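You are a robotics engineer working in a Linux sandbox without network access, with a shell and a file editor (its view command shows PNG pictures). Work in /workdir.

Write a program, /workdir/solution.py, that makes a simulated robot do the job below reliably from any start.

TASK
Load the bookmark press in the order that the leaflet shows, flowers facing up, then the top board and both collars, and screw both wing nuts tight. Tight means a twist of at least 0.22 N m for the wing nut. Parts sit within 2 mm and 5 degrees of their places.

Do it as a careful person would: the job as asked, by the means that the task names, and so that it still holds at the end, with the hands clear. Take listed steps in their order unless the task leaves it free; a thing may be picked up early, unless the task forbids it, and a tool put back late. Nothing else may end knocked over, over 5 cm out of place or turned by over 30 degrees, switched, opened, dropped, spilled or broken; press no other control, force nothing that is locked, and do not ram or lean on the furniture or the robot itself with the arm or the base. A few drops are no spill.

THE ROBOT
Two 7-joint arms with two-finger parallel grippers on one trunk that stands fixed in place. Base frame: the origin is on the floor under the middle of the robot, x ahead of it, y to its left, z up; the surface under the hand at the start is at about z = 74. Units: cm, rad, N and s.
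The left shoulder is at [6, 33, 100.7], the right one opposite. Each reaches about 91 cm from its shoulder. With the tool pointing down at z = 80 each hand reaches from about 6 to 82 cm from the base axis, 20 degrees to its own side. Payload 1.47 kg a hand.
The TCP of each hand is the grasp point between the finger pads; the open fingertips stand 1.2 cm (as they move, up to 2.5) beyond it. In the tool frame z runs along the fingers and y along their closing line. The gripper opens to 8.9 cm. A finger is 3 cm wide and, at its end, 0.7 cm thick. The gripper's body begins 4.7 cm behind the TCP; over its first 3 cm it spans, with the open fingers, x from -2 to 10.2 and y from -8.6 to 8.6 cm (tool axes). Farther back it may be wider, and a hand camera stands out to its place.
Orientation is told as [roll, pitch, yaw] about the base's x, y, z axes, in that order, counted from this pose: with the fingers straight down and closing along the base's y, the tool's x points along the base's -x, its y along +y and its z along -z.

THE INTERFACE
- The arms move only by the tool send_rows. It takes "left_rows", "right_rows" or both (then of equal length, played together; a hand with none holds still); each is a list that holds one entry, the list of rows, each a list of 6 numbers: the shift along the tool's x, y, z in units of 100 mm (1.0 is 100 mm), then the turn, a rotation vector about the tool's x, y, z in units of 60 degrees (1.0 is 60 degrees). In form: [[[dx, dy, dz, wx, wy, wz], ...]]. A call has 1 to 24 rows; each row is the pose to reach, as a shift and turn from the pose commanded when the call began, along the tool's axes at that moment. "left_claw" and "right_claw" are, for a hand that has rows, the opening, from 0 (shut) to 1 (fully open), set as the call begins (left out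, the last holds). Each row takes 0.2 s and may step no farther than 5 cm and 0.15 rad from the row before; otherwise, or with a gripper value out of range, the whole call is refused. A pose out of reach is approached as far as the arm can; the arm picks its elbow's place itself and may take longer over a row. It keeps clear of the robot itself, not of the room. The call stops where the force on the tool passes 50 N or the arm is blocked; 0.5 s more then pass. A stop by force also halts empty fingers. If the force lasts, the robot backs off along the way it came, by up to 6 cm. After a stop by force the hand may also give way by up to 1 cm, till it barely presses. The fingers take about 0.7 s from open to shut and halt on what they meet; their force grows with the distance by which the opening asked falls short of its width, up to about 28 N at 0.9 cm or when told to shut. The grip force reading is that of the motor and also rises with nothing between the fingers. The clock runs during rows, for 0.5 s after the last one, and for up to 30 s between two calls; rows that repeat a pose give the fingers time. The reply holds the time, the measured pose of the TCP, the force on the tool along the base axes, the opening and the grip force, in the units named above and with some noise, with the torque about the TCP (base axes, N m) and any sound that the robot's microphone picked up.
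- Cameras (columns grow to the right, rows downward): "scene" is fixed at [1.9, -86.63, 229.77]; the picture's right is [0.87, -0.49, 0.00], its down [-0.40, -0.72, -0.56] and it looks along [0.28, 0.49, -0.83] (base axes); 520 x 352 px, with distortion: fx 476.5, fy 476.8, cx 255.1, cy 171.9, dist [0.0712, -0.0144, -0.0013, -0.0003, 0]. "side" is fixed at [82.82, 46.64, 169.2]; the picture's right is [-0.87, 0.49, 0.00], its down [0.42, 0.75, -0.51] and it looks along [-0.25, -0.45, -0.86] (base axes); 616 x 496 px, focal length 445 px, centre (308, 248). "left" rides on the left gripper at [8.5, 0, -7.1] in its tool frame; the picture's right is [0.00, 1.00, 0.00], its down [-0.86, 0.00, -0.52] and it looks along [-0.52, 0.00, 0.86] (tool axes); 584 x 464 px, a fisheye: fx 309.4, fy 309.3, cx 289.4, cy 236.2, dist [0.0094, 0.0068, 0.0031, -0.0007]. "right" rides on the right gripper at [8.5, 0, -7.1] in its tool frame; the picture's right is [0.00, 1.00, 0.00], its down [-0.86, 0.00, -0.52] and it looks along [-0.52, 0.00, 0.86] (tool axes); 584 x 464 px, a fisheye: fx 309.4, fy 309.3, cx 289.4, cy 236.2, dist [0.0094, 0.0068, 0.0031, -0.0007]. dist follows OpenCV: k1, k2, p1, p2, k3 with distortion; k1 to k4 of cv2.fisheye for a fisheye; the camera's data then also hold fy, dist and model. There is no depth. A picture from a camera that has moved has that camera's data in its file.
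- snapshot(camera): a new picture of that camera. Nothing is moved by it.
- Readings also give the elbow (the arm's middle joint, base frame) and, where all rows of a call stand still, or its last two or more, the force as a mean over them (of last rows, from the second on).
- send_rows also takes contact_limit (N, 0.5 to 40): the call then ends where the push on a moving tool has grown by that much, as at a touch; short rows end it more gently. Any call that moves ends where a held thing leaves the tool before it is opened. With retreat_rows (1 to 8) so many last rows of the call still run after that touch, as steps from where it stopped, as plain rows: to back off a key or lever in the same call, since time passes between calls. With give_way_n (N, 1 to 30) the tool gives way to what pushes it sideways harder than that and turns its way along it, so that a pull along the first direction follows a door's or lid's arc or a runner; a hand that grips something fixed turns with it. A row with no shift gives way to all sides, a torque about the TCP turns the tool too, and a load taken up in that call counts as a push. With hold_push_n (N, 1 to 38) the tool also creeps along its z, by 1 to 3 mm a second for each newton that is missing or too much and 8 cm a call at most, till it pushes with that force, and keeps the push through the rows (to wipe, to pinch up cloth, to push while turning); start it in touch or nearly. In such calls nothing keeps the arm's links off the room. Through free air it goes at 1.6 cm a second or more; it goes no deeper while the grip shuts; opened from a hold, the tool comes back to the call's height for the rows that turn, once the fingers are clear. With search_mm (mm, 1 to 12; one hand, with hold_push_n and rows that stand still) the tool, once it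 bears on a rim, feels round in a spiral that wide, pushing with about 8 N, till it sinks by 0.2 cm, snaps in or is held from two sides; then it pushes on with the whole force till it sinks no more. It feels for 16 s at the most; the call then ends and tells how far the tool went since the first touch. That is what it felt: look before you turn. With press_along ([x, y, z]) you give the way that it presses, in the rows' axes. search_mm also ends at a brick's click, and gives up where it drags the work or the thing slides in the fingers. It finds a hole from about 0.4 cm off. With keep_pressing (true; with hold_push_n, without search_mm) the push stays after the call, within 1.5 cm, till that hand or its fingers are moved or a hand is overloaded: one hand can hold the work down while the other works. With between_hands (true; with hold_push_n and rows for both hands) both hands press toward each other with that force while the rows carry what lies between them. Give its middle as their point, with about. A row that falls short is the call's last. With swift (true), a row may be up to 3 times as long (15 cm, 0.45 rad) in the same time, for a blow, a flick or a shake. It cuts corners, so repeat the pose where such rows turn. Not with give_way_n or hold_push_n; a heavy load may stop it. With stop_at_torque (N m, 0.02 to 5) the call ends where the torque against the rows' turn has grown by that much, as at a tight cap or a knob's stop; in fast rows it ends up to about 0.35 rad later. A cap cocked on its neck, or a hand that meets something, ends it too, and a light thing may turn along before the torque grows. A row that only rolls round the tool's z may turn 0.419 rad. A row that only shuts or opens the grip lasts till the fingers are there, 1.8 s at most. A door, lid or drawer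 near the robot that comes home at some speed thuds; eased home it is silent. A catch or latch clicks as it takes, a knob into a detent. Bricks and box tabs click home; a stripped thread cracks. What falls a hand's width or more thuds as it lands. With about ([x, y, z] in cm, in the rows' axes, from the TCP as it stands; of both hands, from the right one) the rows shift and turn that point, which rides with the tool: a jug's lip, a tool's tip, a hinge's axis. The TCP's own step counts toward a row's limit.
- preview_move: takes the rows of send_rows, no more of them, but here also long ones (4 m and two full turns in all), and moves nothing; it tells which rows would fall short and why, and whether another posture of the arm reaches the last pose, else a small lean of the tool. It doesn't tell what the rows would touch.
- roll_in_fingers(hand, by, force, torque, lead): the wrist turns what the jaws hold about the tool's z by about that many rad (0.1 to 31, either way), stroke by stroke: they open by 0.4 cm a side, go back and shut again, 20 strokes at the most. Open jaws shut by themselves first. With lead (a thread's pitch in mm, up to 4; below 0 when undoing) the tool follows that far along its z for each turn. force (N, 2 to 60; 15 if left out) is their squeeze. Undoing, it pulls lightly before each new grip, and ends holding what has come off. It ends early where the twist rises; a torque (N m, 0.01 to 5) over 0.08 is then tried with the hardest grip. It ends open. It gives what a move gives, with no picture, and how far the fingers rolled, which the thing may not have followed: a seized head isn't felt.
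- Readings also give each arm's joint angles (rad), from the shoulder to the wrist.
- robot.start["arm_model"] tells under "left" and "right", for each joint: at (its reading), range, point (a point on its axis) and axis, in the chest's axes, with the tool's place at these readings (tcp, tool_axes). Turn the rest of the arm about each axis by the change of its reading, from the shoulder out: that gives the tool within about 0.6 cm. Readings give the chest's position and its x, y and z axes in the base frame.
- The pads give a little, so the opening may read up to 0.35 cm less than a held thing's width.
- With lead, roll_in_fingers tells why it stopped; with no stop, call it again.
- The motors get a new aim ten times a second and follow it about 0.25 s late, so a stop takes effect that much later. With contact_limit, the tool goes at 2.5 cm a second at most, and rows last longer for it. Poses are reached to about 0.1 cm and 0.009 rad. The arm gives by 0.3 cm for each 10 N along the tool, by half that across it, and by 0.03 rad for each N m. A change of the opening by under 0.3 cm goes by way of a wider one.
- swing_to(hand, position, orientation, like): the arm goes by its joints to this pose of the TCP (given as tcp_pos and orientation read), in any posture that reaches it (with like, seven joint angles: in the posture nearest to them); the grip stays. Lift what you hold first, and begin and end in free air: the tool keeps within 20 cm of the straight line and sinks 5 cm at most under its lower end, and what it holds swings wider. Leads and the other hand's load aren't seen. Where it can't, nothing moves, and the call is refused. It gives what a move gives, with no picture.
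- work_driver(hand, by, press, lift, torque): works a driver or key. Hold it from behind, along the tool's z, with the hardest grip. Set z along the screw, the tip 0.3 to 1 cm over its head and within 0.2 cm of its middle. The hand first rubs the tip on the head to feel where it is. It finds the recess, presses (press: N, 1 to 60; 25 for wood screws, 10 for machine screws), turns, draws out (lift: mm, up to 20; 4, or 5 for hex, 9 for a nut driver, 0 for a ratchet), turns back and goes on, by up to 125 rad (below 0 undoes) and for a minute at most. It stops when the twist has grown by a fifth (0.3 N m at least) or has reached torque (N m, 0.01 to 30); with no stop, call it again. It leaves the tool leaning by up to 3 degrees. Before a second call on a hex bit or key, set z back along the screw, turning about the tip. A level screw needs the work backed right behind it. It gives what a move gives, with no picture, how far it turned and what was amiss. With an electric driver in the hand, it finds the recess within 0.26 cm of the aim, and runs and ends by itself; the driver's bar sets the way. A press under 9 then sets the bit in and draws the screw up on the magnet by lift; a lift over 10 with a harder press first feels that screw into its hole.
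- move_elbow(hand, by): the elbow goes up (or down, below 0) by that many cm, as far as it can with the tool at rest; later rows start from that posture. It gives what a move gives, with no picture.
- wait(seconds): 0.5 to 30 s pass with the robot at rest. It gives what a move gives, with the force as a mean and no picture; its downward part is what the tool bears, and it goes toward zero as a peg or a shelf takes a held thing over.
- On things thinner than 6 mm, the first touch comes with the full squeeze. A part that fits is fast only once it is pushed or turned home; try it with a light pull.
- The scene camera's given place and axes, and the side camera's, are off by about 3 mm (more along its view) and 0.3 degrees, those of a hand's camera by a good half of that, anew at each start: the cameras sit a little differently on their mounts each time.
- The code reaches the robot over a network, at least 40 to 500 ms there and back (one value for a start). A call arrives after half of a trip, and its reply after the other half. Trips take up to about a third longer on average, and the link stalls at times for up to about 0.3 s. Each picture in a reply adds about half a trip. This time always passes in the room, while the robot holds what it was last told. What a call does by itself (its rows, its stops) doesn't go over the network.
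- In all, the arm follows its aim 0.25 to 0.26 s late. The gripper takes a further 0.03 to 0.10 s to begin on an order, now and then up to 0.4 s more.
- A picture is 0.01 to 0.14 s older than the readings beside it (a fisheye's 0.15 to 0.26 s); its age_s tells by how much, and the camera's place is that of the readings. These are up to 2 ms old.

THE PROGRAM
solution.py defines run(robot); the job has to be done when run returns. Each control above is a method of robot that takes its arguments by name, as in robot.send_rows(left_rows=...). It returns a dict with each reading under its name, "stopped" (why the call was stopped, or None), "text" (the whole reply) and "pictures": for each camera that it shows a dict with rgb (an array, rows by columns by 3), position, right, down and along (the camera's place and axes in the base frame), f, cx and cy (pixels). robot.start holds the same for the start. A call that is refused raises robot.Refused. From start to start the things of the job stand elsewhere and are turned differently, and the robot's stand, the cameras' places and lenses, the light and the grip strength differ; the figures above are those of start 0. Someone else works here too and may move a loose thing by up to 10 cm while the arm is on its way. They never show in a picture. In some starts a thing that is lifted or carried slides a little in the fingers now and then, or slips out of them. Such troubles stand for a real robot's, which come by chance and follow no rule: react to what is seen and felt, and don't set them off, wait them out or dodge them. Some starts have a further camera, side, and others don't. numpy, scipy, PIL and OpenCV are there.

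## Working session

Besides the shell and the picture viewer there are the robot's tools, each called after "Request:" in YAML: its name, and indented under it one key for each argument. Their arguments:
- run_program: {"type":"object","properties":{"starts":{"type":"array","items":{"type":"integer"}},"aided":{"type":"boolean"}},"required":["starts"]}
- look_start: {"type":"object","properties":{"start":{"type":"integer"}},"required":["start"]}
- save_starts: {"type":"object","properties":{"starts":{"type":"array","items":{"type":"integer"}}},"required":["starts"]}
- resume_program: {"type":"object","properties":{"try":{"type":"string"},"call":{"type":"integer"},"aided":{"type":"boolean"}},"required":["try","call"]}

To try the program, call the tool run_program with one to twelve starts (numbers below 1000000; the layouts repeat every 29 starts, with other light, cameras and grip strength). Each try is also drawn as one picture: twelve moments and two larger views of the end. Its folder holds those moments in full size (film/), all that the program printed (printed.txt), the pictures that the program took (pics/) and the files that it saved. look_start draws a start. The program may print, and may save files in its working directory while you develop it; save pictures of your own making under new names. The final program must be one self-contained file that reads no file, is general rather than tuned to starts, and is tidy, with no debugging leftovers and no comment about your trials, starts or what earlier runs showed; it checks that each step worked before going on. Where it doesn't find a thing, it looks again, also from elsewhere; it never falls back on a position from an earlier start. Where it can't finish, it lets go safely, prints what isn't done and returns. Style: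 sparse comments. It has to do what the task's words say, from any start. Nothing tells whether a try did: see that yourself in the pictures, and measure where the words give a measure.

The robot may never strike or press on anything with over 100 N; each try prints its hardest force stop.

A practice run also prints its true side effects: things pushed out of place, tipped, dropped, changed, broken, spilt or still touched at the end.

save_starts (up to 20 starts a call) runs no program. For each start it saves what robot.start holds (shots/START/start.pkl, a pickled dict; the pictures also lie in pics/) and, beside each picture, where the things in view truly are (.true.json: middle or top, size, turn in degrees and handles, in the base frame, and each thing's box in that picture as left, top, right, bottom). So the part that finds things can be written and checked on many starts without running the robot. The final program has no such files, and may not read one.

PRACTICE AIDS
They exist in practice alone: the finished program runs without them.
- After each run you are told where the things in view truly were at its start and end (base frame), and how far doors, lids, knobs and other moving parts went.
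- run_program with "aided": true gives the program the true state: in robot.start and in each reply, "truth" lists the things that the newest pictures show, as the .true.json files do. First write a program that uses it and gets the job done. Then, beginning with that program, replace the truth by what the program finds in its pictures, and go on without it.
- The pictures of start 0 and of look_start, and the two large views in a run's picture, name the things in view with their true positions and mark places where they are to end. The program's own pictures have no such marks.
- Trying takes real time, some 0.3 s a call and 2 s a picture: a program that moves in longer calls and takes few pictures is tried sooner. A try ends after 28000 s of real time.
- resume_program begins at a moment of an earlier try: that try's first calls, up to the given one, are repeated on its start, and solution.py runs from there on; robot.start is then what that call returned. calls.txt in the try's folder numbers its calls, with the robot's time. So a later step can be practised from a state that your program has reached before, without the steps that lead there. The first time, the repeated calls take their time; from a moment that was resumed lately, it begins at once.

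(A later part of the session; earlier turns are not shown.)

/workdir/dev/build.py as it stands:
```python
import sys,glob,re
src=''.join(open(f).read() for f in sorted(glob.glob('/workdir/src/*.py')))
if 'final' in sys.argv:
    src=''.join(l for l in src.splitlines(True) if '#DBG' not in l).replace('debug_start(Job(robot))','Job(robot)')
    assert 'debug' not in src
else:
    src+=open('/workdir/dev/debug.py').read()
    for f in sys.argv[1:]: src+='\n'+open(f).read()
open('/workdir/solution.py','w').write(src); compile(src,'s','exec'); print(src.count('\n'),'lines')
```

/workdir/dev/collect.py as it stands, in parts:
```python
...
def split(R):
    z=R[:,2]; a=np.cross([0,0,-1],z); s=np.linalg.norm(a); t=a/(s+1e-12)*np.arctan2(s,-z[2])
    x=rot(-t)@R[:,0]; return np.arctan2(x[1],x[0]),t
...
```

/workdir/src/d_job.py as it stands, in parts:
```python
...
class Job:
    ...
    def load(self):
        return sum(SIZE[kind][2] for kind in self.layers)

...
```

View /workdir/view/a.png

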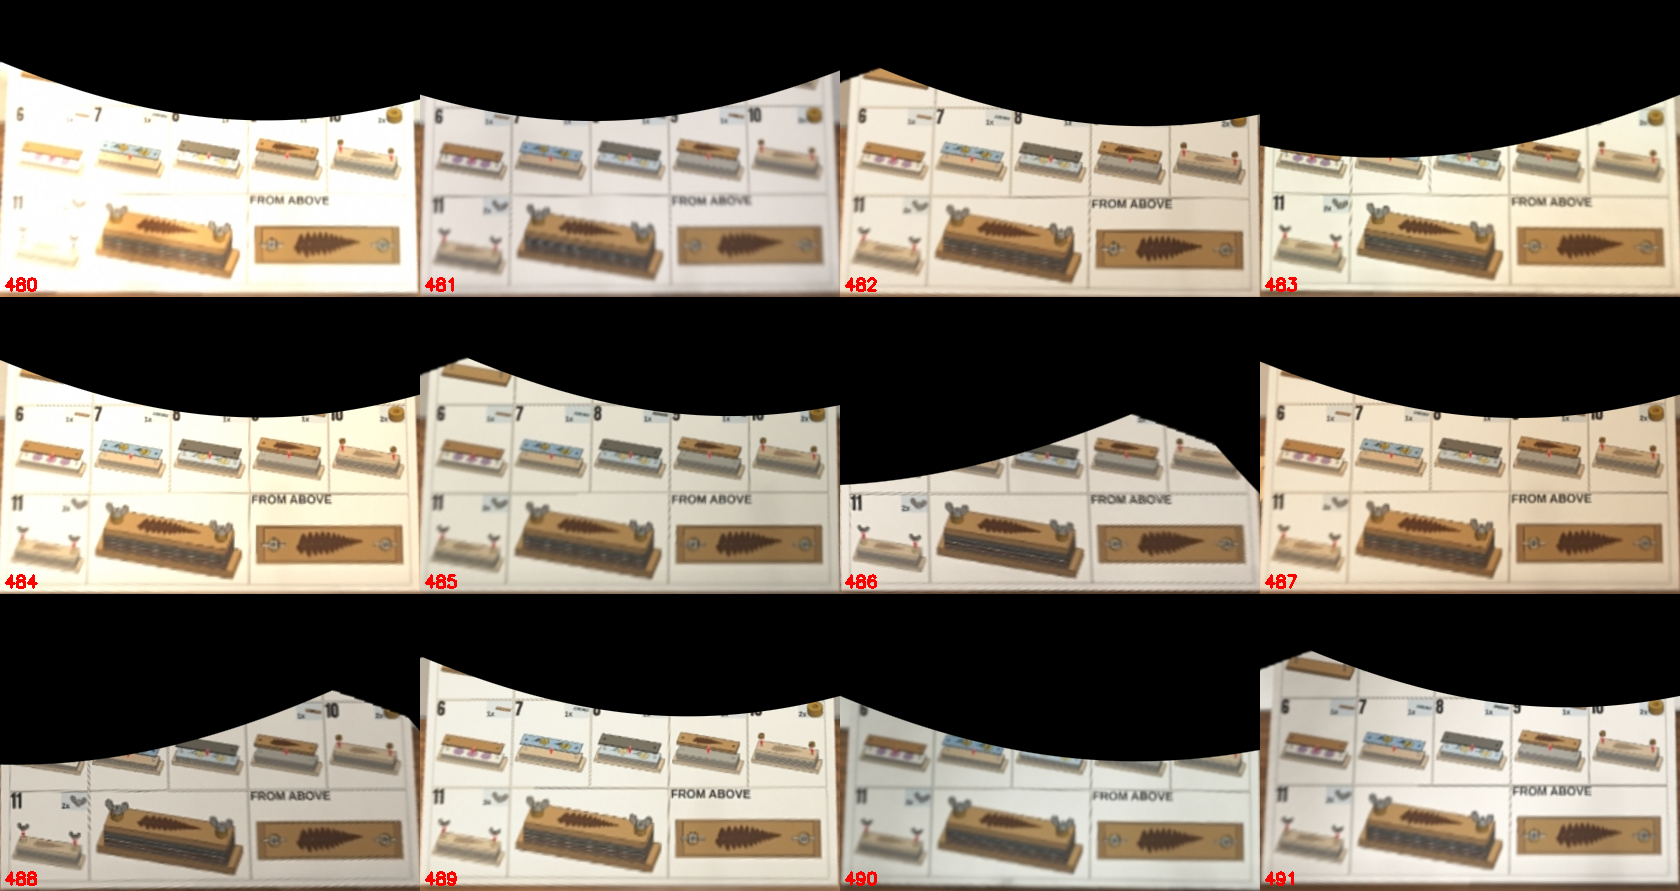

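```bash
cd /workdir && python dev/build.py final && cp solution.py dev/final_v8.py && grep -c "open(\|debug\|DBG" solution.py; df -h /workdir | tail -1
```

```text
1927 lines
0
/dev/vda        252G  4.8G   77G   6% /
```

Request:
run_program:
  starts: [492,493,494,495,496,497,498,499,500,501,502,503]

```text
start 492: the program ran to its end; ended at 980 s after 542 calls; force stops 0; side effects: none; picture: runs/029_start492/film.png
truly, at the start (base frame, cm): press base middle [61.3, 3.3, 77.6], turned -71.0 degrees; felt pad middle [63.9, 32.4, 75.4], turned -76.0 degrees; pink blotter middle [58.1, -29.9, 75.3], turned -87.0 degrees; corrugated card middle [48.0, 28.4, 75.4], turned -76.0 degrees; white blotter middle [55.9, 30.4, 75.3], turned -76.0 degrees; corrugated card middle [66.3, -29.5, 75.4], turned -87.0 degrees; blue blotter middle [49.9, -30.3, 75.3], turned -87.0 degrees; felt pad middle [74.5, -29.1, 75.4], turned -87.0 degrees; top board middle [83.1, 36.6, 74.6], turned 112.0 degrees; brass collar middle [42.8, 2.5, 74.5], turned 173.0 degrees; brass collar middle [50.2, -6.2, 74.5], turned -80.0 degrees; wing nut middle [78.1, -14.7, 75.0], turned 126.0 degrees; wing nut middle [47.9, -0.4, 75.0], turned -118.0 degrees; layer rest middle [62.2, -29.7, 74.6], turned -87.0 degrees; layer rest middle [59.9, 31.4, 74.6], turned -76.0 degrees
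truly, at the end (base frame, cm): press base middle [61.1, 4.8, 77.6], turned -78.0 degrees; felt pad middle [61.1, 4.7, 78.0], turned -78.0 degrees; pink blotter middle [61.1, 4.7, 76.2], turned -78.0 degrees; corrugated card middle [61.1, 4.8, 77.3], turned -78.0 degrees; white blotter middle [61.1, 4.8, 76.9], turned -78.0 degrees; corrugated card middle [61.1, 4.8, 76.6], turned -78.0 degrees; blue blotter middle [61.1, 4.8, 77.6], turned -78.0 degrees; felt pad middle [61.2, 4.8, 75.8], turned -78.0 degrees; top board middle [61.2, 4.7, 78.9], turned 102.0 degrees; brass collar middle [63.0, -3.8, 80.0], turned 178.0 degrees; brass collar middle [59.3, 13.3, 80.0], turned -63.0 degrees; wing nut middle [62.9, -3.8, 81.5], turned -156.0 degrees; wing nut middle [59.3, 13.4, 81.5], turned -26.0 degrees

start 493: the program ran to its end; ended at 1160 s after 538 calls; force stops 0; side effects: none; picture: runs/029_start493/film.png
truly, at the start (base frame, cm): press base middle [45.9, 0.6, 77.6], turned -161.0 degrees; felt pad middle [66.6, 26.7, 75.4], turned -99.0 degrees; pink blotter middle [51.1, -30.3, 75.3], turned -81.0 degrees; corrugated card middle [50.4, 29.4, 75.4], turned -99.0 degrees; white blotter middle [58.5, 28.1, 75.3], turned -99.0 degrees; corrugated card middle [59.2, -29.0, 75.4], turned -81.0 degrees; blue blotter middle [43.0, -31.6, 75.3], turned -81.0 degrees; felt pad middle [67.3, -27.6, 75.4], turned -81.0 degrees; top board middle [74.7, 25.4, 75.8], turned -99.0 degrees; brass collar middle [88.3, 27.1, 74.5], turned -155.0 degrees; brass collar middle [60.9, -2.5, 74.5], turned 4.0 degrees; wing nut middle [77.2, 3.5, 75.0], turned 58.0 degrees; wing nut middle [71.4, 8.8, 75.0], turned -34.0 degrees; layer rest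 middle [62.5, 27.4, 74.6], turned -99.0 degrees; layer rest middle [55.1, -29.6, 74.6], turned -81.0 degrees
truly, at the end (base frame, cm): press base middle [46.2, 1.1, 77.6], turned -166.0 degrees; felt pad middle [46.2, 1.0, 78.0], turned -166.0 degrees; pink blotter middle [46.3, 1.3, 76.2], turned 14.0 degrees; corrugated card middle [46.2, 1.2, 77.3], turned -166.0 degrees; white blotter middle [46.2, 1.1, 76.9], turned -166.0 degrees; corrugated card middle [46.3, 1.1, 76.6], turned 14.0 degrees; blue blotter middle [46.2, 1.0, 77.6], turned 14.0 degrees; felt pad middle [46.3, 1.1, 75.8], turned 14.0 degrees; top board middle [46.2, 1.1, 78.9], turned -166.0 degrees; brass collar middle [54.8, 3.2, 80.0], turned 166.0 degrees; brass collar middle [37.7, -1.1, 80.0], turned -22.0 degrees; wing nut middle [54.7, 3.2, 81.5], turned -36.0 degrees; wing nut middle [37.6, -1.0, 81.5], turned -50.0 degrees; layer rest middle [55.1, -29.6, 74.6], turned -81.0 degrees

start 494: the program ran to its end; ended at 1039 s after 535 calls; force stops 0; side effects: none; picture: runs/029_start494/film.png
truly, at the start (base frame, cm): press base middle [62.5, 11.7, 77.6], turned 9.0 degrees; felt pad middle [58.8, 36.0, 75.4], turned -82.0 degrees; pink blotter middle [51.0, -22.0, 75.3], turned -91.0 degrees; corrugated card middle [42.6, 33.7, 75.4], turned -82.0 degrees; white blotter middle [50.7, 34.9, 75.3], turned -82.0 degrees; corrugated card middle [59.2, -22.1, 75.4], turned -91.0 degrees; blue blotter middle [42.8, -21.9, 75.3], turned -91.0 degrees; felt pad middle [67.4, -22.2, 75.4], turned -91.0 degrees; top board middle [70.3, 43.9, 75.8], turned 61.0 degrees; brass collar middle [39.8, -5.0, 74.5], turned -176.0 degrees; brass collar middle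 [43.6, 7.7, 74.5], turned -95.0 degrees; wing nut middle [39.3, 4.2, 75.0], turned 97.0 degrees; wing nut middle [63.2, -0.8, 75.0], turned -119.0 degrees; layer rest middle [55.1, -22.0, 74.6], turned -91.0 degrees; layer rest middle [54.8, 35.4, 74.6], turned -82.0 degrees
truly, at the end (base frame, cm): press base middle [64.2, 11.6, 77.6], turned 3.0 degrees; felt pad middle [64.2, 11.5, 78.0], turned 3.0 degrees; pink blotter middle [64.1, 11.6, 76.2], turned -177.0 degrees; corrugated card middle [64.0, 11.6, 76.6], turned 3.0 degrees; white blotter middle [64.1, 11.5, 76.9], turned 3.0 degrees; corrugated card middle [64.2, 11.6, 77.3], turned -177.0 degrees; blue blotter middle [64.1, 11.5, 77.6], turned -177.0 degrees; felt pad middle [64.2, 11.6, 75.8], turned -177.0 degrees; top board middle [64.1, 11.4, 78.9], turned 3.0 degrees; brass collar middle [55.4, 11.1, 80.0], turned -162.0 degrees; brass collar middle [73.0, 11.9, 80.0], turned -90.0 degrees; wing nut middle [73.0, 12.0, 81.5], turned 158.0 degrees; wing nut middle [55.4, 11.2, 81.5], turned -129.0 degrees; layer rest middle [54.8, 35.4, 74.6], turned -82.0 degrees

start 495: the program ran to its end; ended at 1009 s after 560 calls; force stops 0; side effects: none; picture: runs/029_start495/film.png
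truly, at the start (base frame, cm): press base middle [64.1, -2.7, 77.6], turned -107.0 degrees; felt pad middle [64.8, 24.2, 75.4], turned -87.0 degrees; pink blotter middle [59.8, -31.7, 75.3], turned -82.0 degrees; corrugated card middle [48.5, 23.4, 75.4], turned -87.0 degrees; white blotter middle [56.6, 23.8, 75.3], turned -87.0 degrees; corrugated card middle [67.9, -30.5, 75.4], turned -82.0 degrees; blue blotter middle [51.7, -32.8, 75.3], turned -82.0 degrees; felt pad middle [76.0, -29.4, 75.4], turned -82.0 degrees; top board middle [73.0, 24.7, 75.8], turned -87.0 degrees; brass collar middle [48.8, 7.0, 74.5], turned 128.0 degrees; brass collar middle [48.2, -12.3, 74.5], turned -104.0 degrees; wing nut middle [79.9, -8.2, 75.0], turned 11.0 degrees; wing nut middle [46.5, -1.9, 75.0], turned 33.0 degrees; layer rest middle [63.9, -31.1, 74.6], turned -82.0 degrees; layer rest middle [60.7, 24.0, 74.6], turned -87.0 degrees
truly, at the end (base frame, cm): press base middle [63.0, -4.2, 77.6], turned -108.0 degrees; felt pad middle [63.0, -4.2, 78.0], turned -108.0 degrees; pink blotter middle [63.0, -4.2, 76.2], turned 72.0 degrees; corrugated card middle [63.0, -4.2, 77.3], turned -108.0 degrees; white blotter middle [63.1, -4.2, 76.9], turned -108.0 degrees; corrugated card middle [62.9, -4.3, 76.6], turned 72.0 degrees; blue blotter middle [63.0, -4.2, 77.6], turned 72.0 degrees; felt pad middle [63.0, -4.2, 75.8], turned 72.0 degrees; top board middle [63.0, -4.2, 78.9], turned -108.0 degrees; brass collar middle [60.2, -12.6, 80.0], turned 119.0 degrees; brass collar middle [65.8, 4.2, 80.0], turned -49.0 degrees; wing nut middle [60.2, -12.5, 81.5], turned 26.0 degrees; wing nut middle [65.8, 4.2, 81.5], turned -22.0 degrees

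start 496: the program ran to its end; ended at 1006 s after 549 calls; force stops 0; side effects: none; picture: runs/029_start496/film.png
truly, at the start (base frame, cm): press base middle [37.5, 16.4, 77.6], turned 162.0 degrees; felt pad middle [55.2, 38.7, 75.4], turned -111.0 degrees; pink blotter middle [48.1, -10.5, 75.3], turned -80.0 degrees; corrugated card middle [39.8, 44.6, 75.4], turned -111.0 degrees; white blotter middle [47.5, 41.7, 75.3], turned -111.0 degrees; corrugated card middle [56.2, -9.2, 75.4], turned -80.0 degrees; blue blotter middle [40.1, -11.9, 75.3], turned -80.0 degrees; felt pad middle [64.3, -7.8, 75.4], turned -80.0 degrees; top board middle [62.8, 35.8, 75.8], turned -111.0 degrees; brass collar middle [65.1, 13.4, 74.5], turned 87.0 degrees; brass collar middle [62.1, 9.3, 74.5], turned -58.0 degrees; wing nut middle [70.1, 10.8, 75.0], turned 47.0 degrees; wing nut middle [72.4, -5.4, 75.0], turned 82.0 degrees; layer rest middle [52.2, -9.8, 74.6], turned -80.0 degrees; layer rest middle [51.3, 40.2, 74.6], turned -111.0 degrees
truly, at the end (base frame, cm): press base middle [35.8, 16.1, 77.6], turned 158.0 degrees; felt pad middle [35.9, 16.0, 78.0], turned 158.0 degrees; pink blotter middle [35.8, 16.0, 76.2], turned 158.0 degrees; corrugated card middle [35.9, 16.0, 77.3], turned 158.0 degrees; white blotter middle [35.9, 16.1, 76.9], turned 158.0 degrees; corrugated card middle [35.9, 16.0, 76.6], turned 158.0 degrees; blue blotter middle [35.9, 16.0, 77.6], turned -22.0 degrees; felt pad middle [36.0, 16.0, 75.8], turned 158.0 degrees; top board middle [35.8, 16.0, 78.9], turned 158.0 degrees; brass collar middle [44.0, 12.7, 80.0], turned 72.0 degrees; brass collar middle [27.7, 19.3, 80.0], turned -59.0 degrees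; wing nut middle [27.7, 19.4, 81.5], turned -19.0 degrees; wing nut middle [44.0, 12.7, 81.5], turned 154.0 degrees; layer rest middle [51.3, 40.2, 74.6], turned -111.0 degrees

start 497: the program ran to its end; ended at 1122 s after 544 calls; force stops 0; side effects: none; picture: runs/029_start497/film.png
truly, at the start (base frame, cm): press base middle [45.7, 11.3, 77.6], turned 179.0 degrees; felt pad middle [59.4, 37.1, 75.4], turned -90.0 degrees; pink blotter middle [46.3, -20.9, 75.3], turned -104.0 degrees; corrugated card middle [43.0, 37.0, 75.4], turned -90.0 degrees; white blotter middle [51.2, 37.1, 75.3], turned -90.0 degrees; corrugated card middle [54.3, -22.9, 75.4], turned -104.0 degrees; blue blotter middle [38.4, -18.9, 75.3], turned -104.0 degrees; felt pad middle [62.3, -24.9, 75.4], turned -104.0 degrees; top board middle [67.6, 37.1, 75.8], turned -90.0 degrees; brass collar middle [77.8, 27.6, 74.5], turned 76.0 degrees; brass collar middle [62.3, 2.7, 74.5], turned 87.0 degrees; wing nut middle [75.6, 8.6, 75.0], turned -165.0 degrees; wing nut middle [71.5, 2.9, 75.0], turned 103.0 degrees; layer rest middle [55.3, 37.1, 74.6], turned -90.0 degrees; layer rest middle [50.3, -21.9, 74.6], turned -104.0 degrees
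truly, at the end (base frame, cm): press base middle [45.2, 11.4, 77.6], turned 174.0 degrees; felt pad middle [45.3, 11.5, 78.0], turned 174.0 degrees; pink blotter middle [45.3, 11.4, 76.2], turned 174.0 degrees; corrugated card middle [45.2, 11.4, 77.3], turned 174.0 degrees; white blotter middle [45.2, 11.3, 76.9], turned 174.0 degrees; corrugated card middle [45.2, 11.3, 76.6], turned 174.0 degrees; blue blotter middle [45.2, 11.5, 77.6], turned 174.0 degrees; felt pad middle [45.3, 11.4, 75.8], turned 175.0 degrees; top board middle [45.3, 11.4, 78.9], turned 174.0 degrees; brass collar middle [54.0, 10.6, 80.0], turned 41.0 degrees; brass collar middle [36.5, 12.2, 80.0], turned 71.0 degrees; wing nut middle [54.0, 10.5, 81.5], turned 152.0 degrees; wing nut middle [36.5, 12.3, 81.5], turned 142.0 degrees; layer rest middle [55.6, 36.5, 74.6], turned -91.0 degrees; layer rest middle [50.3, -21.9, 74.6], turned -104.0 degrees

start 498: the program ran to its end; ended at 1165 s after 552 calls; force stops 0; side effects: none; picture: runs/029_start498/film.png
truly, at the start (base frame, cm): press base middle [45.4, -8.1, 77.6], turned -67.0 degrees; felt pad middle [65.4, 17.4, 75.4], turned -94.0 degrees; pink blotter middle [58.5, -39.2, 75.3], turned -96.0 degrees; corrugated card middle [49.1, 18.6, 75.4], turned -94.0 degrees; white blotter middle [57.2, 18.0, 75.3], turned -94.0 degrees; corrugated card middle [66.6, -40.1, 75.4], turned -96.0 degrees; blue blotter middle [50.3, -38.3, 75.3], turned -96.0 degrees; felt pad middle [74.8, -41.0, 75.4], turned -96.0 degrees; top board middle [88.1, 21.3, 74.6], turned 29.0 degrees; brass collar middle [67.6, -17.2, 74.5], turned 20.0 degrees; brass collar middle [60.2, -11.6, 74.5], turned -163.0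 degrees; wing nut middle [73.2, -8.6, 75.0], turned 6.0 degrees; wing nut middle [78.6, -25.3, 75.0], turned -154.0 degrees; layer rest middle [61.3, 17.7, 74.6], turned -94.0 degrees; layer rest middle [62.5, -39.7, 74.6], turned -96.0 degrees
truly, at the end (base frame, cm): press base middle [44.9, -8.4, 77.6], turned -71.0 degrees; felt pad middle [44.8, -8.3, 78.0], turned -70.0 degrees; pink blotter middle [44.9, -8.2, 76.2], turned 109.0 degrees; corrugated card middle [44.8, -8.2, 77.3], turned -71.0 degrees; white blotter middle [44.8, -8.2, 76.9], turned -71.0 degrees; corrugated card middle [44.9, -8.2, 76.6], turned 109.0 degrees; blue blotter middle [44.8, -8.2, 77.6], turned 109.0 degrees; felt pad middle [44.8, -8.2, 75.8], turned 109.0 degrees; top board middle [44.8, -8.3, 78.9], turned 109.0 degrees; brass collar middle [47.8, -16.6, 80.0], turned 22.0 degrees; brass collar middle [42.0, -0.1, 80.0], turned -159.0 degrees; wing nut middle [47.8, -16.7, 81.5], turned 47.0 degrees; wing nut middle [41.9, -0.1, 81.5], turned -127.0 degrees

start 499: the program ran to its end; ended at 1016 s after 560 calls; force stops 0; side effects: none; picture: runs/029_start499/film.png
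truly, at the start (base frame, cm): press base middle [37.9, 9.0, 77.6], turned 33.0 degrees; felt pad middle [55.6, 37.1, 75.4], turned -72.0 degrees; pink blotter middle [54.5, -24.8, 75.3], turned -76.0 degrees; corrugated card middle [40.0, 31.9, 75.4], turned -72.0 degrees; white blotter middle [47.8, 34.5, 75.3], turned -72.0 degrees; corrugated card middle [62.5, -22.8, 75.4], turned -76.0 degrees; blue blotter middle [46.6, -26.8, 75.3], turned -76.0 degrees; felt pad middle [70.4, -20.9, 75.4], turned -76.0 degrees; top board middle [81.9, 42.8, 74.6], turned -76.0 degrees; brass collar middle [66.0, 19.6, 74.5], turned -19.0 degrees; brass collar middle [69.9, 2.9, 74.5], turned 56.0 degrees; wing nut middle [66.0, 7.9, 75.0], turned 40.0 degrees; wing nut middle [71.6, -3.5, 75.0], turned 148.0 degrees; layer rest middle [58.5, -23.8, 74.6], turned -76.0 degrees; layer rest middle [51.7, 35.8, 74.6], turned -72.0 degrees
truly, at the end (base frame, cm): press base middle [37.1, 9.0, 77.6], turned 29.0 degrees; felt pad middle [37.2, 8.9, 78.0], turned 29.0 degrees; pink blotter middle [37.1, 9.0, 76.2], turned 29.0 degrees; corrugated card middle [37.2, 9.0, 77.3], turned 29.0 degrees; white blotter middle [37.1, 8.9, 76.9], turned 29.0 degrees; corrugated card middle [37.1, 9.0, 76.6], turned 29.0 degrees; blue blotter middle [37.3, 8.9, 77.6], turned 29.0 degrees; felt pad middle [37.1, 9.0, 75.8], turned 29.0 degrees; top board middle [37.2, 8.9, 78.9], turned 29.0 degrees; brass collar middle [29.5, 4.7, 80.0], turned -58.0 degrees; brass collar middle [44.8, 13.3, 80.0], turned 55.0 degrees; wing nut middle [29.4, 4.7, 81.5], turned -45.0 degrees; wing nut middle [44.8, 13.3, 81.5], turned -130.0 degrees; layer rest middle [51.7, 35.8, 74.6], turned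 -72.0 degrees

start 500: the program ran to its end; ended at 1201 s after 592 calls; force stops 0; side effects: none; picture: runs/029_start500/film.png
truly, at the start (base frame, cm): press base middle [57.7, 8.8, 77.6], turned 155.0 degrees; felt pad middle [69.5, 36.2, 75.4], turned -96.0 degrees; pink blotter middle [58.6, -18.6, 75.3], turned -113.0 degrees; corrugated card middle [53.2, 37.9, 75.4], turned -96.0 degrees; white blotter middle [61.3, 37.0, 75.3], turned -96.0 degrees; corrugated card middle [66.2, -21.8, 75.4], turned -113.0 degrees; blue blotter middle [51.0, -15.5, 75.3], turned -113.0 degrees; felt pad middle [73.8, -24.9, 75.4], turned -113.0 degrees; top board middle [83.4, 25.9, 75.3], turned 92.0 degrees; brass collar middle [60.1, 21.8, 74.5], turned 66.0 degrees; brass collar middle [81.0, 3.3, 74.5], turned -56.0 degrees; wing nut middle [53.0, 21.6, 75.0], turned 148.0 degrees; wing nut middle [74.7, 13.5, 75.0], turned -11.0 degrees; layer rest middle [65.4, 36.6, 74.6], turned -96.0 degrees; layer rest middle [62.4, -20.2, 74.6], turned -113.0 degrees
truly, at the end (base frame, cm): press base middle [57.4, 10.1, 77.6], turned 145.0 degrees; felt pad middle [57.4, 10.1, 78.0], turned 145.0 degrees; pink blotter middle [57.4, 10.1, 76.2], turned 146.0 degrees; corrugated card middle [57.4, 10.1, 77.3], turned 145.0 degrees; white blotter middle [57.5, 10.1, 76.9], turned 145.0 degrees; corrugated card middle [57.3, 10.1, 76.6], turned 145.0 degrees; blue blotter middle [57.5, 10.1, 77.6], turned -35.0 degrees; felt pad middle [57.5, 10.1, 75.8], turned 146.0 degrees; top board middle [57.4, 10.2, 78.9], turned -35.0 degrees; brass collar middle [50.2, 15.0, 80.0], turned 45.0 degrees; brass collar middle [64.6, 5.1, 80.0],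 turned -63.0 degrees; wing nut middle [64.6, 5.1, 81.5], turned 156.0 degrees; wing nut middle [50.1, 15.1, 81.5], turned -16.0 degrees

start 501: the program ran to its end; ended at 1064 s after 509 calls; force stops 0; side effects: none; picture: runs/029_start501/film.png
truly, at the start (base frame, cm): press base middle [35.6, -5.5, 77.6], turned 178.0 degrees; felt pad middle [63.9, 21.7, 75.4], turned -95.0 degrees; pink blotter middle [50.4, -37.3, 75.3], turned -86.0 degrees; corrugated card middle [47.5, 23.0, 75.4], turned -95.0 degrees; white blotter middle [55.7, 22.3, 75.3], turned -95.0 degrees; corrugated card middle [58.6, -36.8, 75.4], turned -86.0 degrees; blue blotter middle [42.3, -37.8, 75.3], turned -86.0 degrees; felt pad middle [66.8, -36.3, 75.4], turned -86.0 degrees; top board middle [72.1, 21.0, 75.8], turned -95.0 degrees; brass collar middle [60.5, -9.3, 74.5], turned -161.0 degrees; brass collar middle [50.1, -14.5, 74.5], turned -33.0 degrees; wing nut middle [68.4, -1.3, 75.0], turned 23.0 degrees; wing nut middle [54.9, -1.3, 75.0], turned 141.0 degrees; layer rest middle [54.5, -37.0, 74.6], turned -86.0 degrees; layer rest middle [59.8, 22.0, 74.6], turned -95.0 degrees
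truly, at the end (base frame, cm): press base middle [34.6, -6.0, 77.6], turned 173.0 degrees; felt pad middle [34.6, -6.0, 78.0], turned -7.0 degrees; pink blotter middle [34.5, -5.9, 76.2], turned -7.0 degrees; corrugated card middle [34.5, -6.1, 77.3], turned -7.0 degrees; white blotter middle [34.6, -6.1, 76.9], turned -7.0 degrees; corrugated card middle [34.5, -6.1, 76.6], turned -7.0 degrees; blue blotter middle [34.5, -6.1, 77.6], turned -7.0 degrees; felt pad middle [34.7, -6.1, 75.8], turned -7.0 degrees; top board middle [34.6, -6.1, 78.9], turned -7.0 degrees; brass collar middle [25.9, -5.0, 80.0], turned -179.0 degrees; brass collar middle [43.3, -7.2, 80.0], turned -39.0 degrees; wing nut middle [43.3, -7.1, 81.5], turned -49.0 degrees; wing nut middle [25.9, -4.9, 81.5], turned 123.0 degrees; layer rest middle [54.5, -37.0, 74.6], turned -86.0 degrees

start 502: the program ran to its end; ended at 1068 s after 544 calls; force stops 0; side effects: none; picture: runs/029_start502/film.png
truly, at the start (base frame, cm): press base middle [62.6, 9.0, 77.6], turned 116.0 degrees; felt pad middle [56.8, 36.3, 75.4], turned -92.0 degrees; pink blotter middle [56.8, -25.8, 75.3], turned -81.0 degrees; corrugated card middle [40.4, 36.9, 75.4], turned -92.0 degrees; white blotter middle [48.6, 36.6, 75.3], turned -92.0 degrees; corrugated card middle [64.9, -24.5, 75.4], turned -81.0 degrees; blue blotter middle [48.7, -27.1, 75.3], turned -81.0 degrees; felt pad middle [73.0, -23.2, 75.4], turned -81.0 degrees; top board middle [76.1, 44.4, 74.6], turned 72.0 degrees; brass collar middle [47.6, 17.1, 74.5], turned -13.0 degrees; brass collar middle [45.9, -7.9, 74.5], turned 139.0 degrees; wing nut middle [73.8, -1.5, 75.0], turned -108.0 degrees; wing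 nut middle [83.6, -21.8, 75.0], turned -96.0 degrees; layer rest middle [60.9, -25.1, 74.6], turned -81.0 degrees; layer rest middle [52.7, 36.4, 74.6], turned -92.0 degrees
truly, at the end (base frame, cm): press base middle [63.4, 8.6, 77.6], turned 116.0 degrees; felt pad middle [63.6, 8.6, 78.0], turned 116.0 degrees; pink blotter middle [63.5, 8.6, 76.2], turned 116.0 degrees; corrugated card middle [63.5, 8.6, 77.3], turned 116.0 degrees; white blotter middle [63.5, 8.7, 76.9], turned 115.0 degrees; corrugated card middle [63.5, 8.6, 76.6], turned 116.0 degrees; blue blotter middle [63.5, 8.6, 77.6], turned 116.0 degrees; felt pad middle [63.4, 8.6, 75.8], turned 116.0 degrees; top board middle [63.5, 8.7, 78.9], turned -64.0 degrees; brass collar middle [59.7, 16.5, 80.0], turned -18.0 degrees; brass collar middle [67.4, 0.7, 80.0], turned 154.0 degrees; wing nut middle [67.3, 0.7, 81.5], turned 37.0 degrees; wing nut middle [59.6, 16.5, 81.5], turned -24.0 degrees; layer rest middle [52.7, 36.4, 74.6], turned -92.0 degrees

start 503: the program ran to its end; ended at 1054 s after 500 calls; force stops 0; side effects: none; picture: runs/029_start503/film.png
truly, at the start (base frame, cm): press base middle [55.2, 10.4, 77.6], turned -173.0 degrees; felt pad middle [60.4, 33.4, 75.4], turned -90.0 degrees; pink blotter middle [50.7, -24.0, 75.3], turned -85.0 degrees; corrugated card middle [44.0, 33.4, 75.4], turned -90.0 degrees; white blotter middle [52.2, 33.4, 75.3], turned -90.0 degrees; corrugated card middle [58.8, -23.3, 75.4], turned -85.0 degrees; blue blotter middle [42.5, -24.8, 75.3], turned -85.0 degrees; felt pad middle [67.0, -22.5, 75.4], turned -85.0 degrees; top board middle [79.7, 39.4, 74.6], turned 133.0 degrees; brass collar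 middle [43.7, -5.6, 74.5], turned 5.0 degrees; brass collar middle [34.8, 6.1, 74.5], turned 121.0 degrees; wing nut middle [52.4, 18.7, 75.0], turned -4.0 degrees; wing nut middle [59.4, -7.3, 75.0], turned 176.0 degrees; layer rest middle [56.3, 33.4, 74.6], turned -90.0 degrees; layer rest middle [54.8, -23.6, 74.6], turned -85.0 degrees
truly, at the end (base frame, cm): press base middle [53.3, 9.7, 77.6], turned -177.0 degrees; felt pad middle [53.3, 9.8, 78.0], turned -177.0 degrees; pink blotter middle [53.1, 9.8, 76.2], turned -177.0 degrees; corrugated card middle [53.3, 9.8, 77.3], turned -177.0 degrees; white blotter middle [53.2, 9.8, 76.9], turned -177.0 degrees; corrugated card middle [53.1, 9.8, 76.6], turned -177.0 degrees; blue blotter middle [53.2, 9.8, 77.6], turned -177.0 degrees; felt pad middle [53.3, 9.8, 75.8], turned -177.0 degrees; top board middle [53.3, 9.8, 78.9], turned -177.0 degrees; brass collar middle [44.6, 9.3, 80.0], turned 15.0 degrees; brass collar middle [62.0, 10.2, 80.0], turned 140.0 degrees; wing nut middle [62.0, 10.2, 81.5], turned -16.0 degrees; wing nut middle [44.5, 9.3, 81.5], turned 151.0 degrees; layer rest middle [56.3, 33.4, 74.6], turned -90.0 degrees
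```

```bash
cd /workdir; ls runs/029_start492; for d in runs/029_*; do echo "$d: $(wc -c < $d/printed.txt) $(head -c 200 $d/printed.txt)"; done; tail -25 runs/029_start492/calls.txt | cut -c1-260; ls runs/029_start492/pics | head -8;  ls runs/029_start492/pics | wc -l
```

```text
calls.txt
film
film.png
pics
printed.txt
solution.py
runs/029_start492: 0 
runs/029_start493: 0 
runs/029_start494: 0 
runs/029_start495: 0 
runs/029_start496: 0 
runs/029_start497: 0 
runs/029_start498: 0 
runs/029_start499: 0 
runs/029_start500: 0 
runs/029_start501: 0 
runs/029_start502: 0 
runs/029_start503: 0 
518 942.1 s send_rows
519 943.9 s send_rows
520 945.1 s send_rows
521 946.2 s send_rows
522 947.4 s send_rows
523 948.5 s send_rows
524 949.7 s send_rows
525 950.9 s send_rows
526 952.0 s send_rows
527 953.2 s send_rows
528 954.4 s send_rows
529 955.5 s send_rows
530 956.7 s send_rows
531 957.8 s send_rows
532 959.0 s send_rows
533 960.2 s send_rows
534 961.3 s send_rows
535 962.3 s send_rows
536 964.7 s send_rows
537 966.6 s send_rows
538 970.6 s send_rows
539 970.7 s snapshot
540 972.1 s send_rows
541 974.1 s send_rows
542 979.5 s send_rows
000_left.json
000_left.png
000_right.json
000_right.png
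000_scene.json
000_scene.png
000_side.json
000_side.png
226
```

View /workdir/runs/029_start500/film.png

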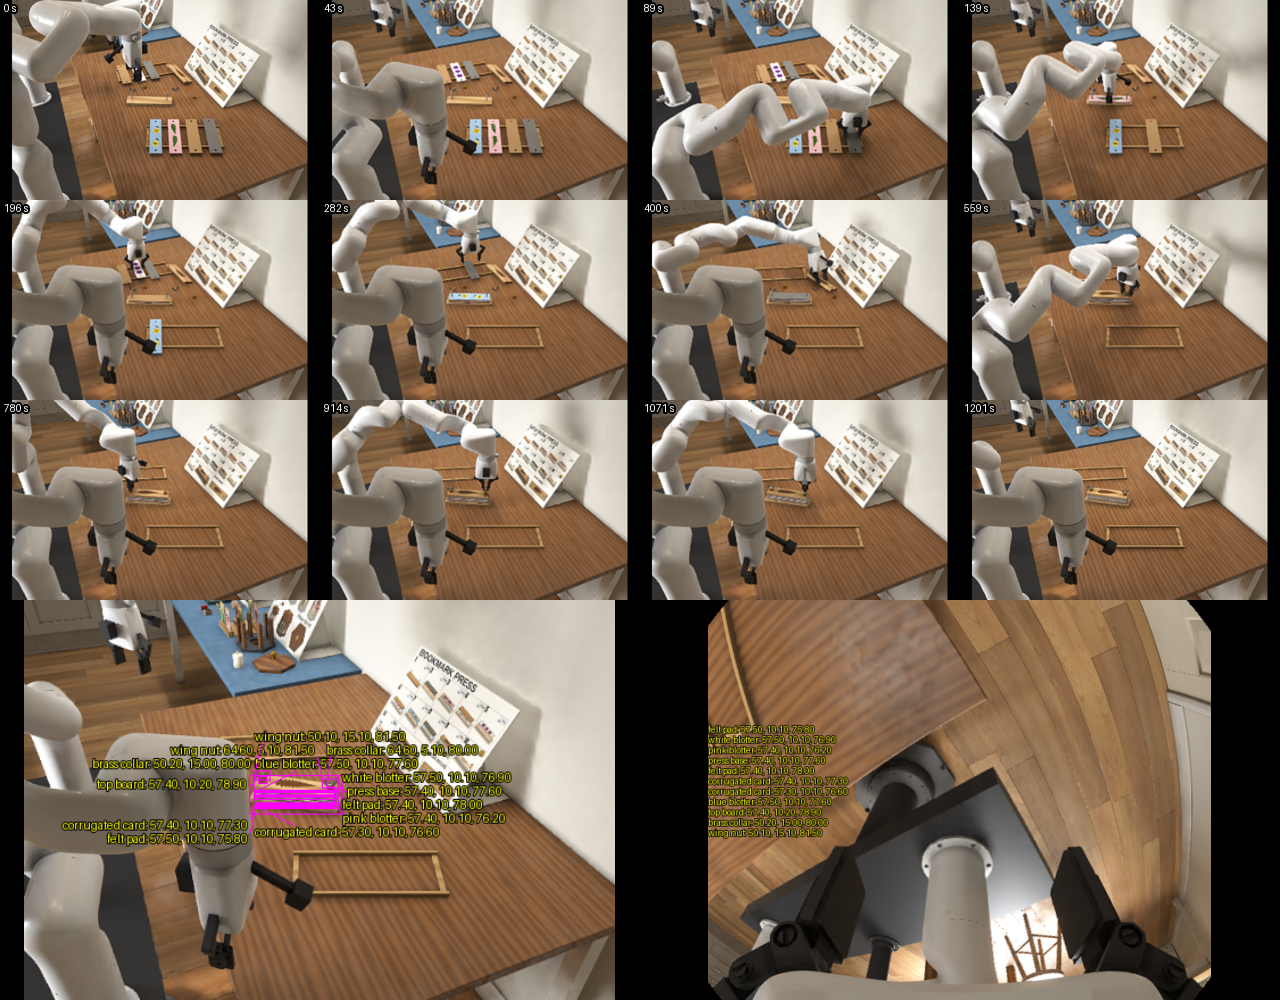

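```bash
cd /workdir && cat > dev/slips.py <<'EOF'
import sys,glob,cv2,numpy as np
ims=[]
for d in sorted(glob.glob(f'/workdir/runs/{sys.argv[1]}_*')):
    calls=[l.split() for l in open(d+'/calls.txt') if l[0].isdigit()]
    snaps=[int(c[0]) for c in calls if c[3]=='snapshot']; P=sorted(glob.glob(d+'/pics/*.png'))[-len(snaps):]
    waits=[int(c[0]) for c in calls if c[3]=='wait']
    import json
    cams=[np.array(json.load(open(p[:-4]+'.json'))['position']) for p in P]
    high=[s for s,c in list(zip(snaps,cams))[14:] if c[2]>101]
    firsts=[s for s in high if snaps[snaps.index(s)-1] not in high]
    print(d[-3:],'waits',len(waits),'searches at',firsts)
    for s in firsts:
        i=snaps.index(s); row=[]
        for k in (i-2,i-1,i):
            im=cv2.resize(cv2.imread(P[k]),(292,232),interpolation=cv2.INTER_AREA); cv2.putText(im,f'{d[-3:]} c{snaps[k]}',(4,16),0,.55,(0,0,255),2); row.append(im)
        ims.append(np.hstack(row))
if ims:
    if len(ims)%2: ims.append(0*ims[0])
    cv2.imwrite('/workdir/view/a.png',np.vstack([np.hstack(ims[i:i+2]) for i in range(0,len(ims),2)]))
EOF
echo "check against the logged batch:"; python dev/slips.py 028; echo final:; python dev/slips.py 029
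```

```text
check against the logged batch:
480 waits 3 searches at []
481 waits 9 searches at [110, 179, 238, 280, 300, 476, 629]
482 waits 4 searches at []
483 waits 6 searches at []
484 waits 4 searches at []
485 waits 6 searches at [541]
486 waits 9 searches at [85, 238, 326, 638]
487 waits 3 searches at [369, 524]
488 waits 3 searches at []
489 waits 4 searches at []
490 waits 3 searches at [160, 181, 575]
491 waits 9 searches at [222, 247, 476, 643]
final:
492 waits 6 searches at [172]
493 waits 3 searches at []
494 waits 3 searches at [220, 530]
495 waits 7 searches at [135]
496 waits 7 searches at []
497 waits 6 searches at []
498 waits 6 searches at [82]
499 waits 6 searches at [167]
500 waits 8 searches at [166, 587]
501 waits 4 searches at [504]
502 waits 3 searches at []
503 waits 2 searches at [495]
```

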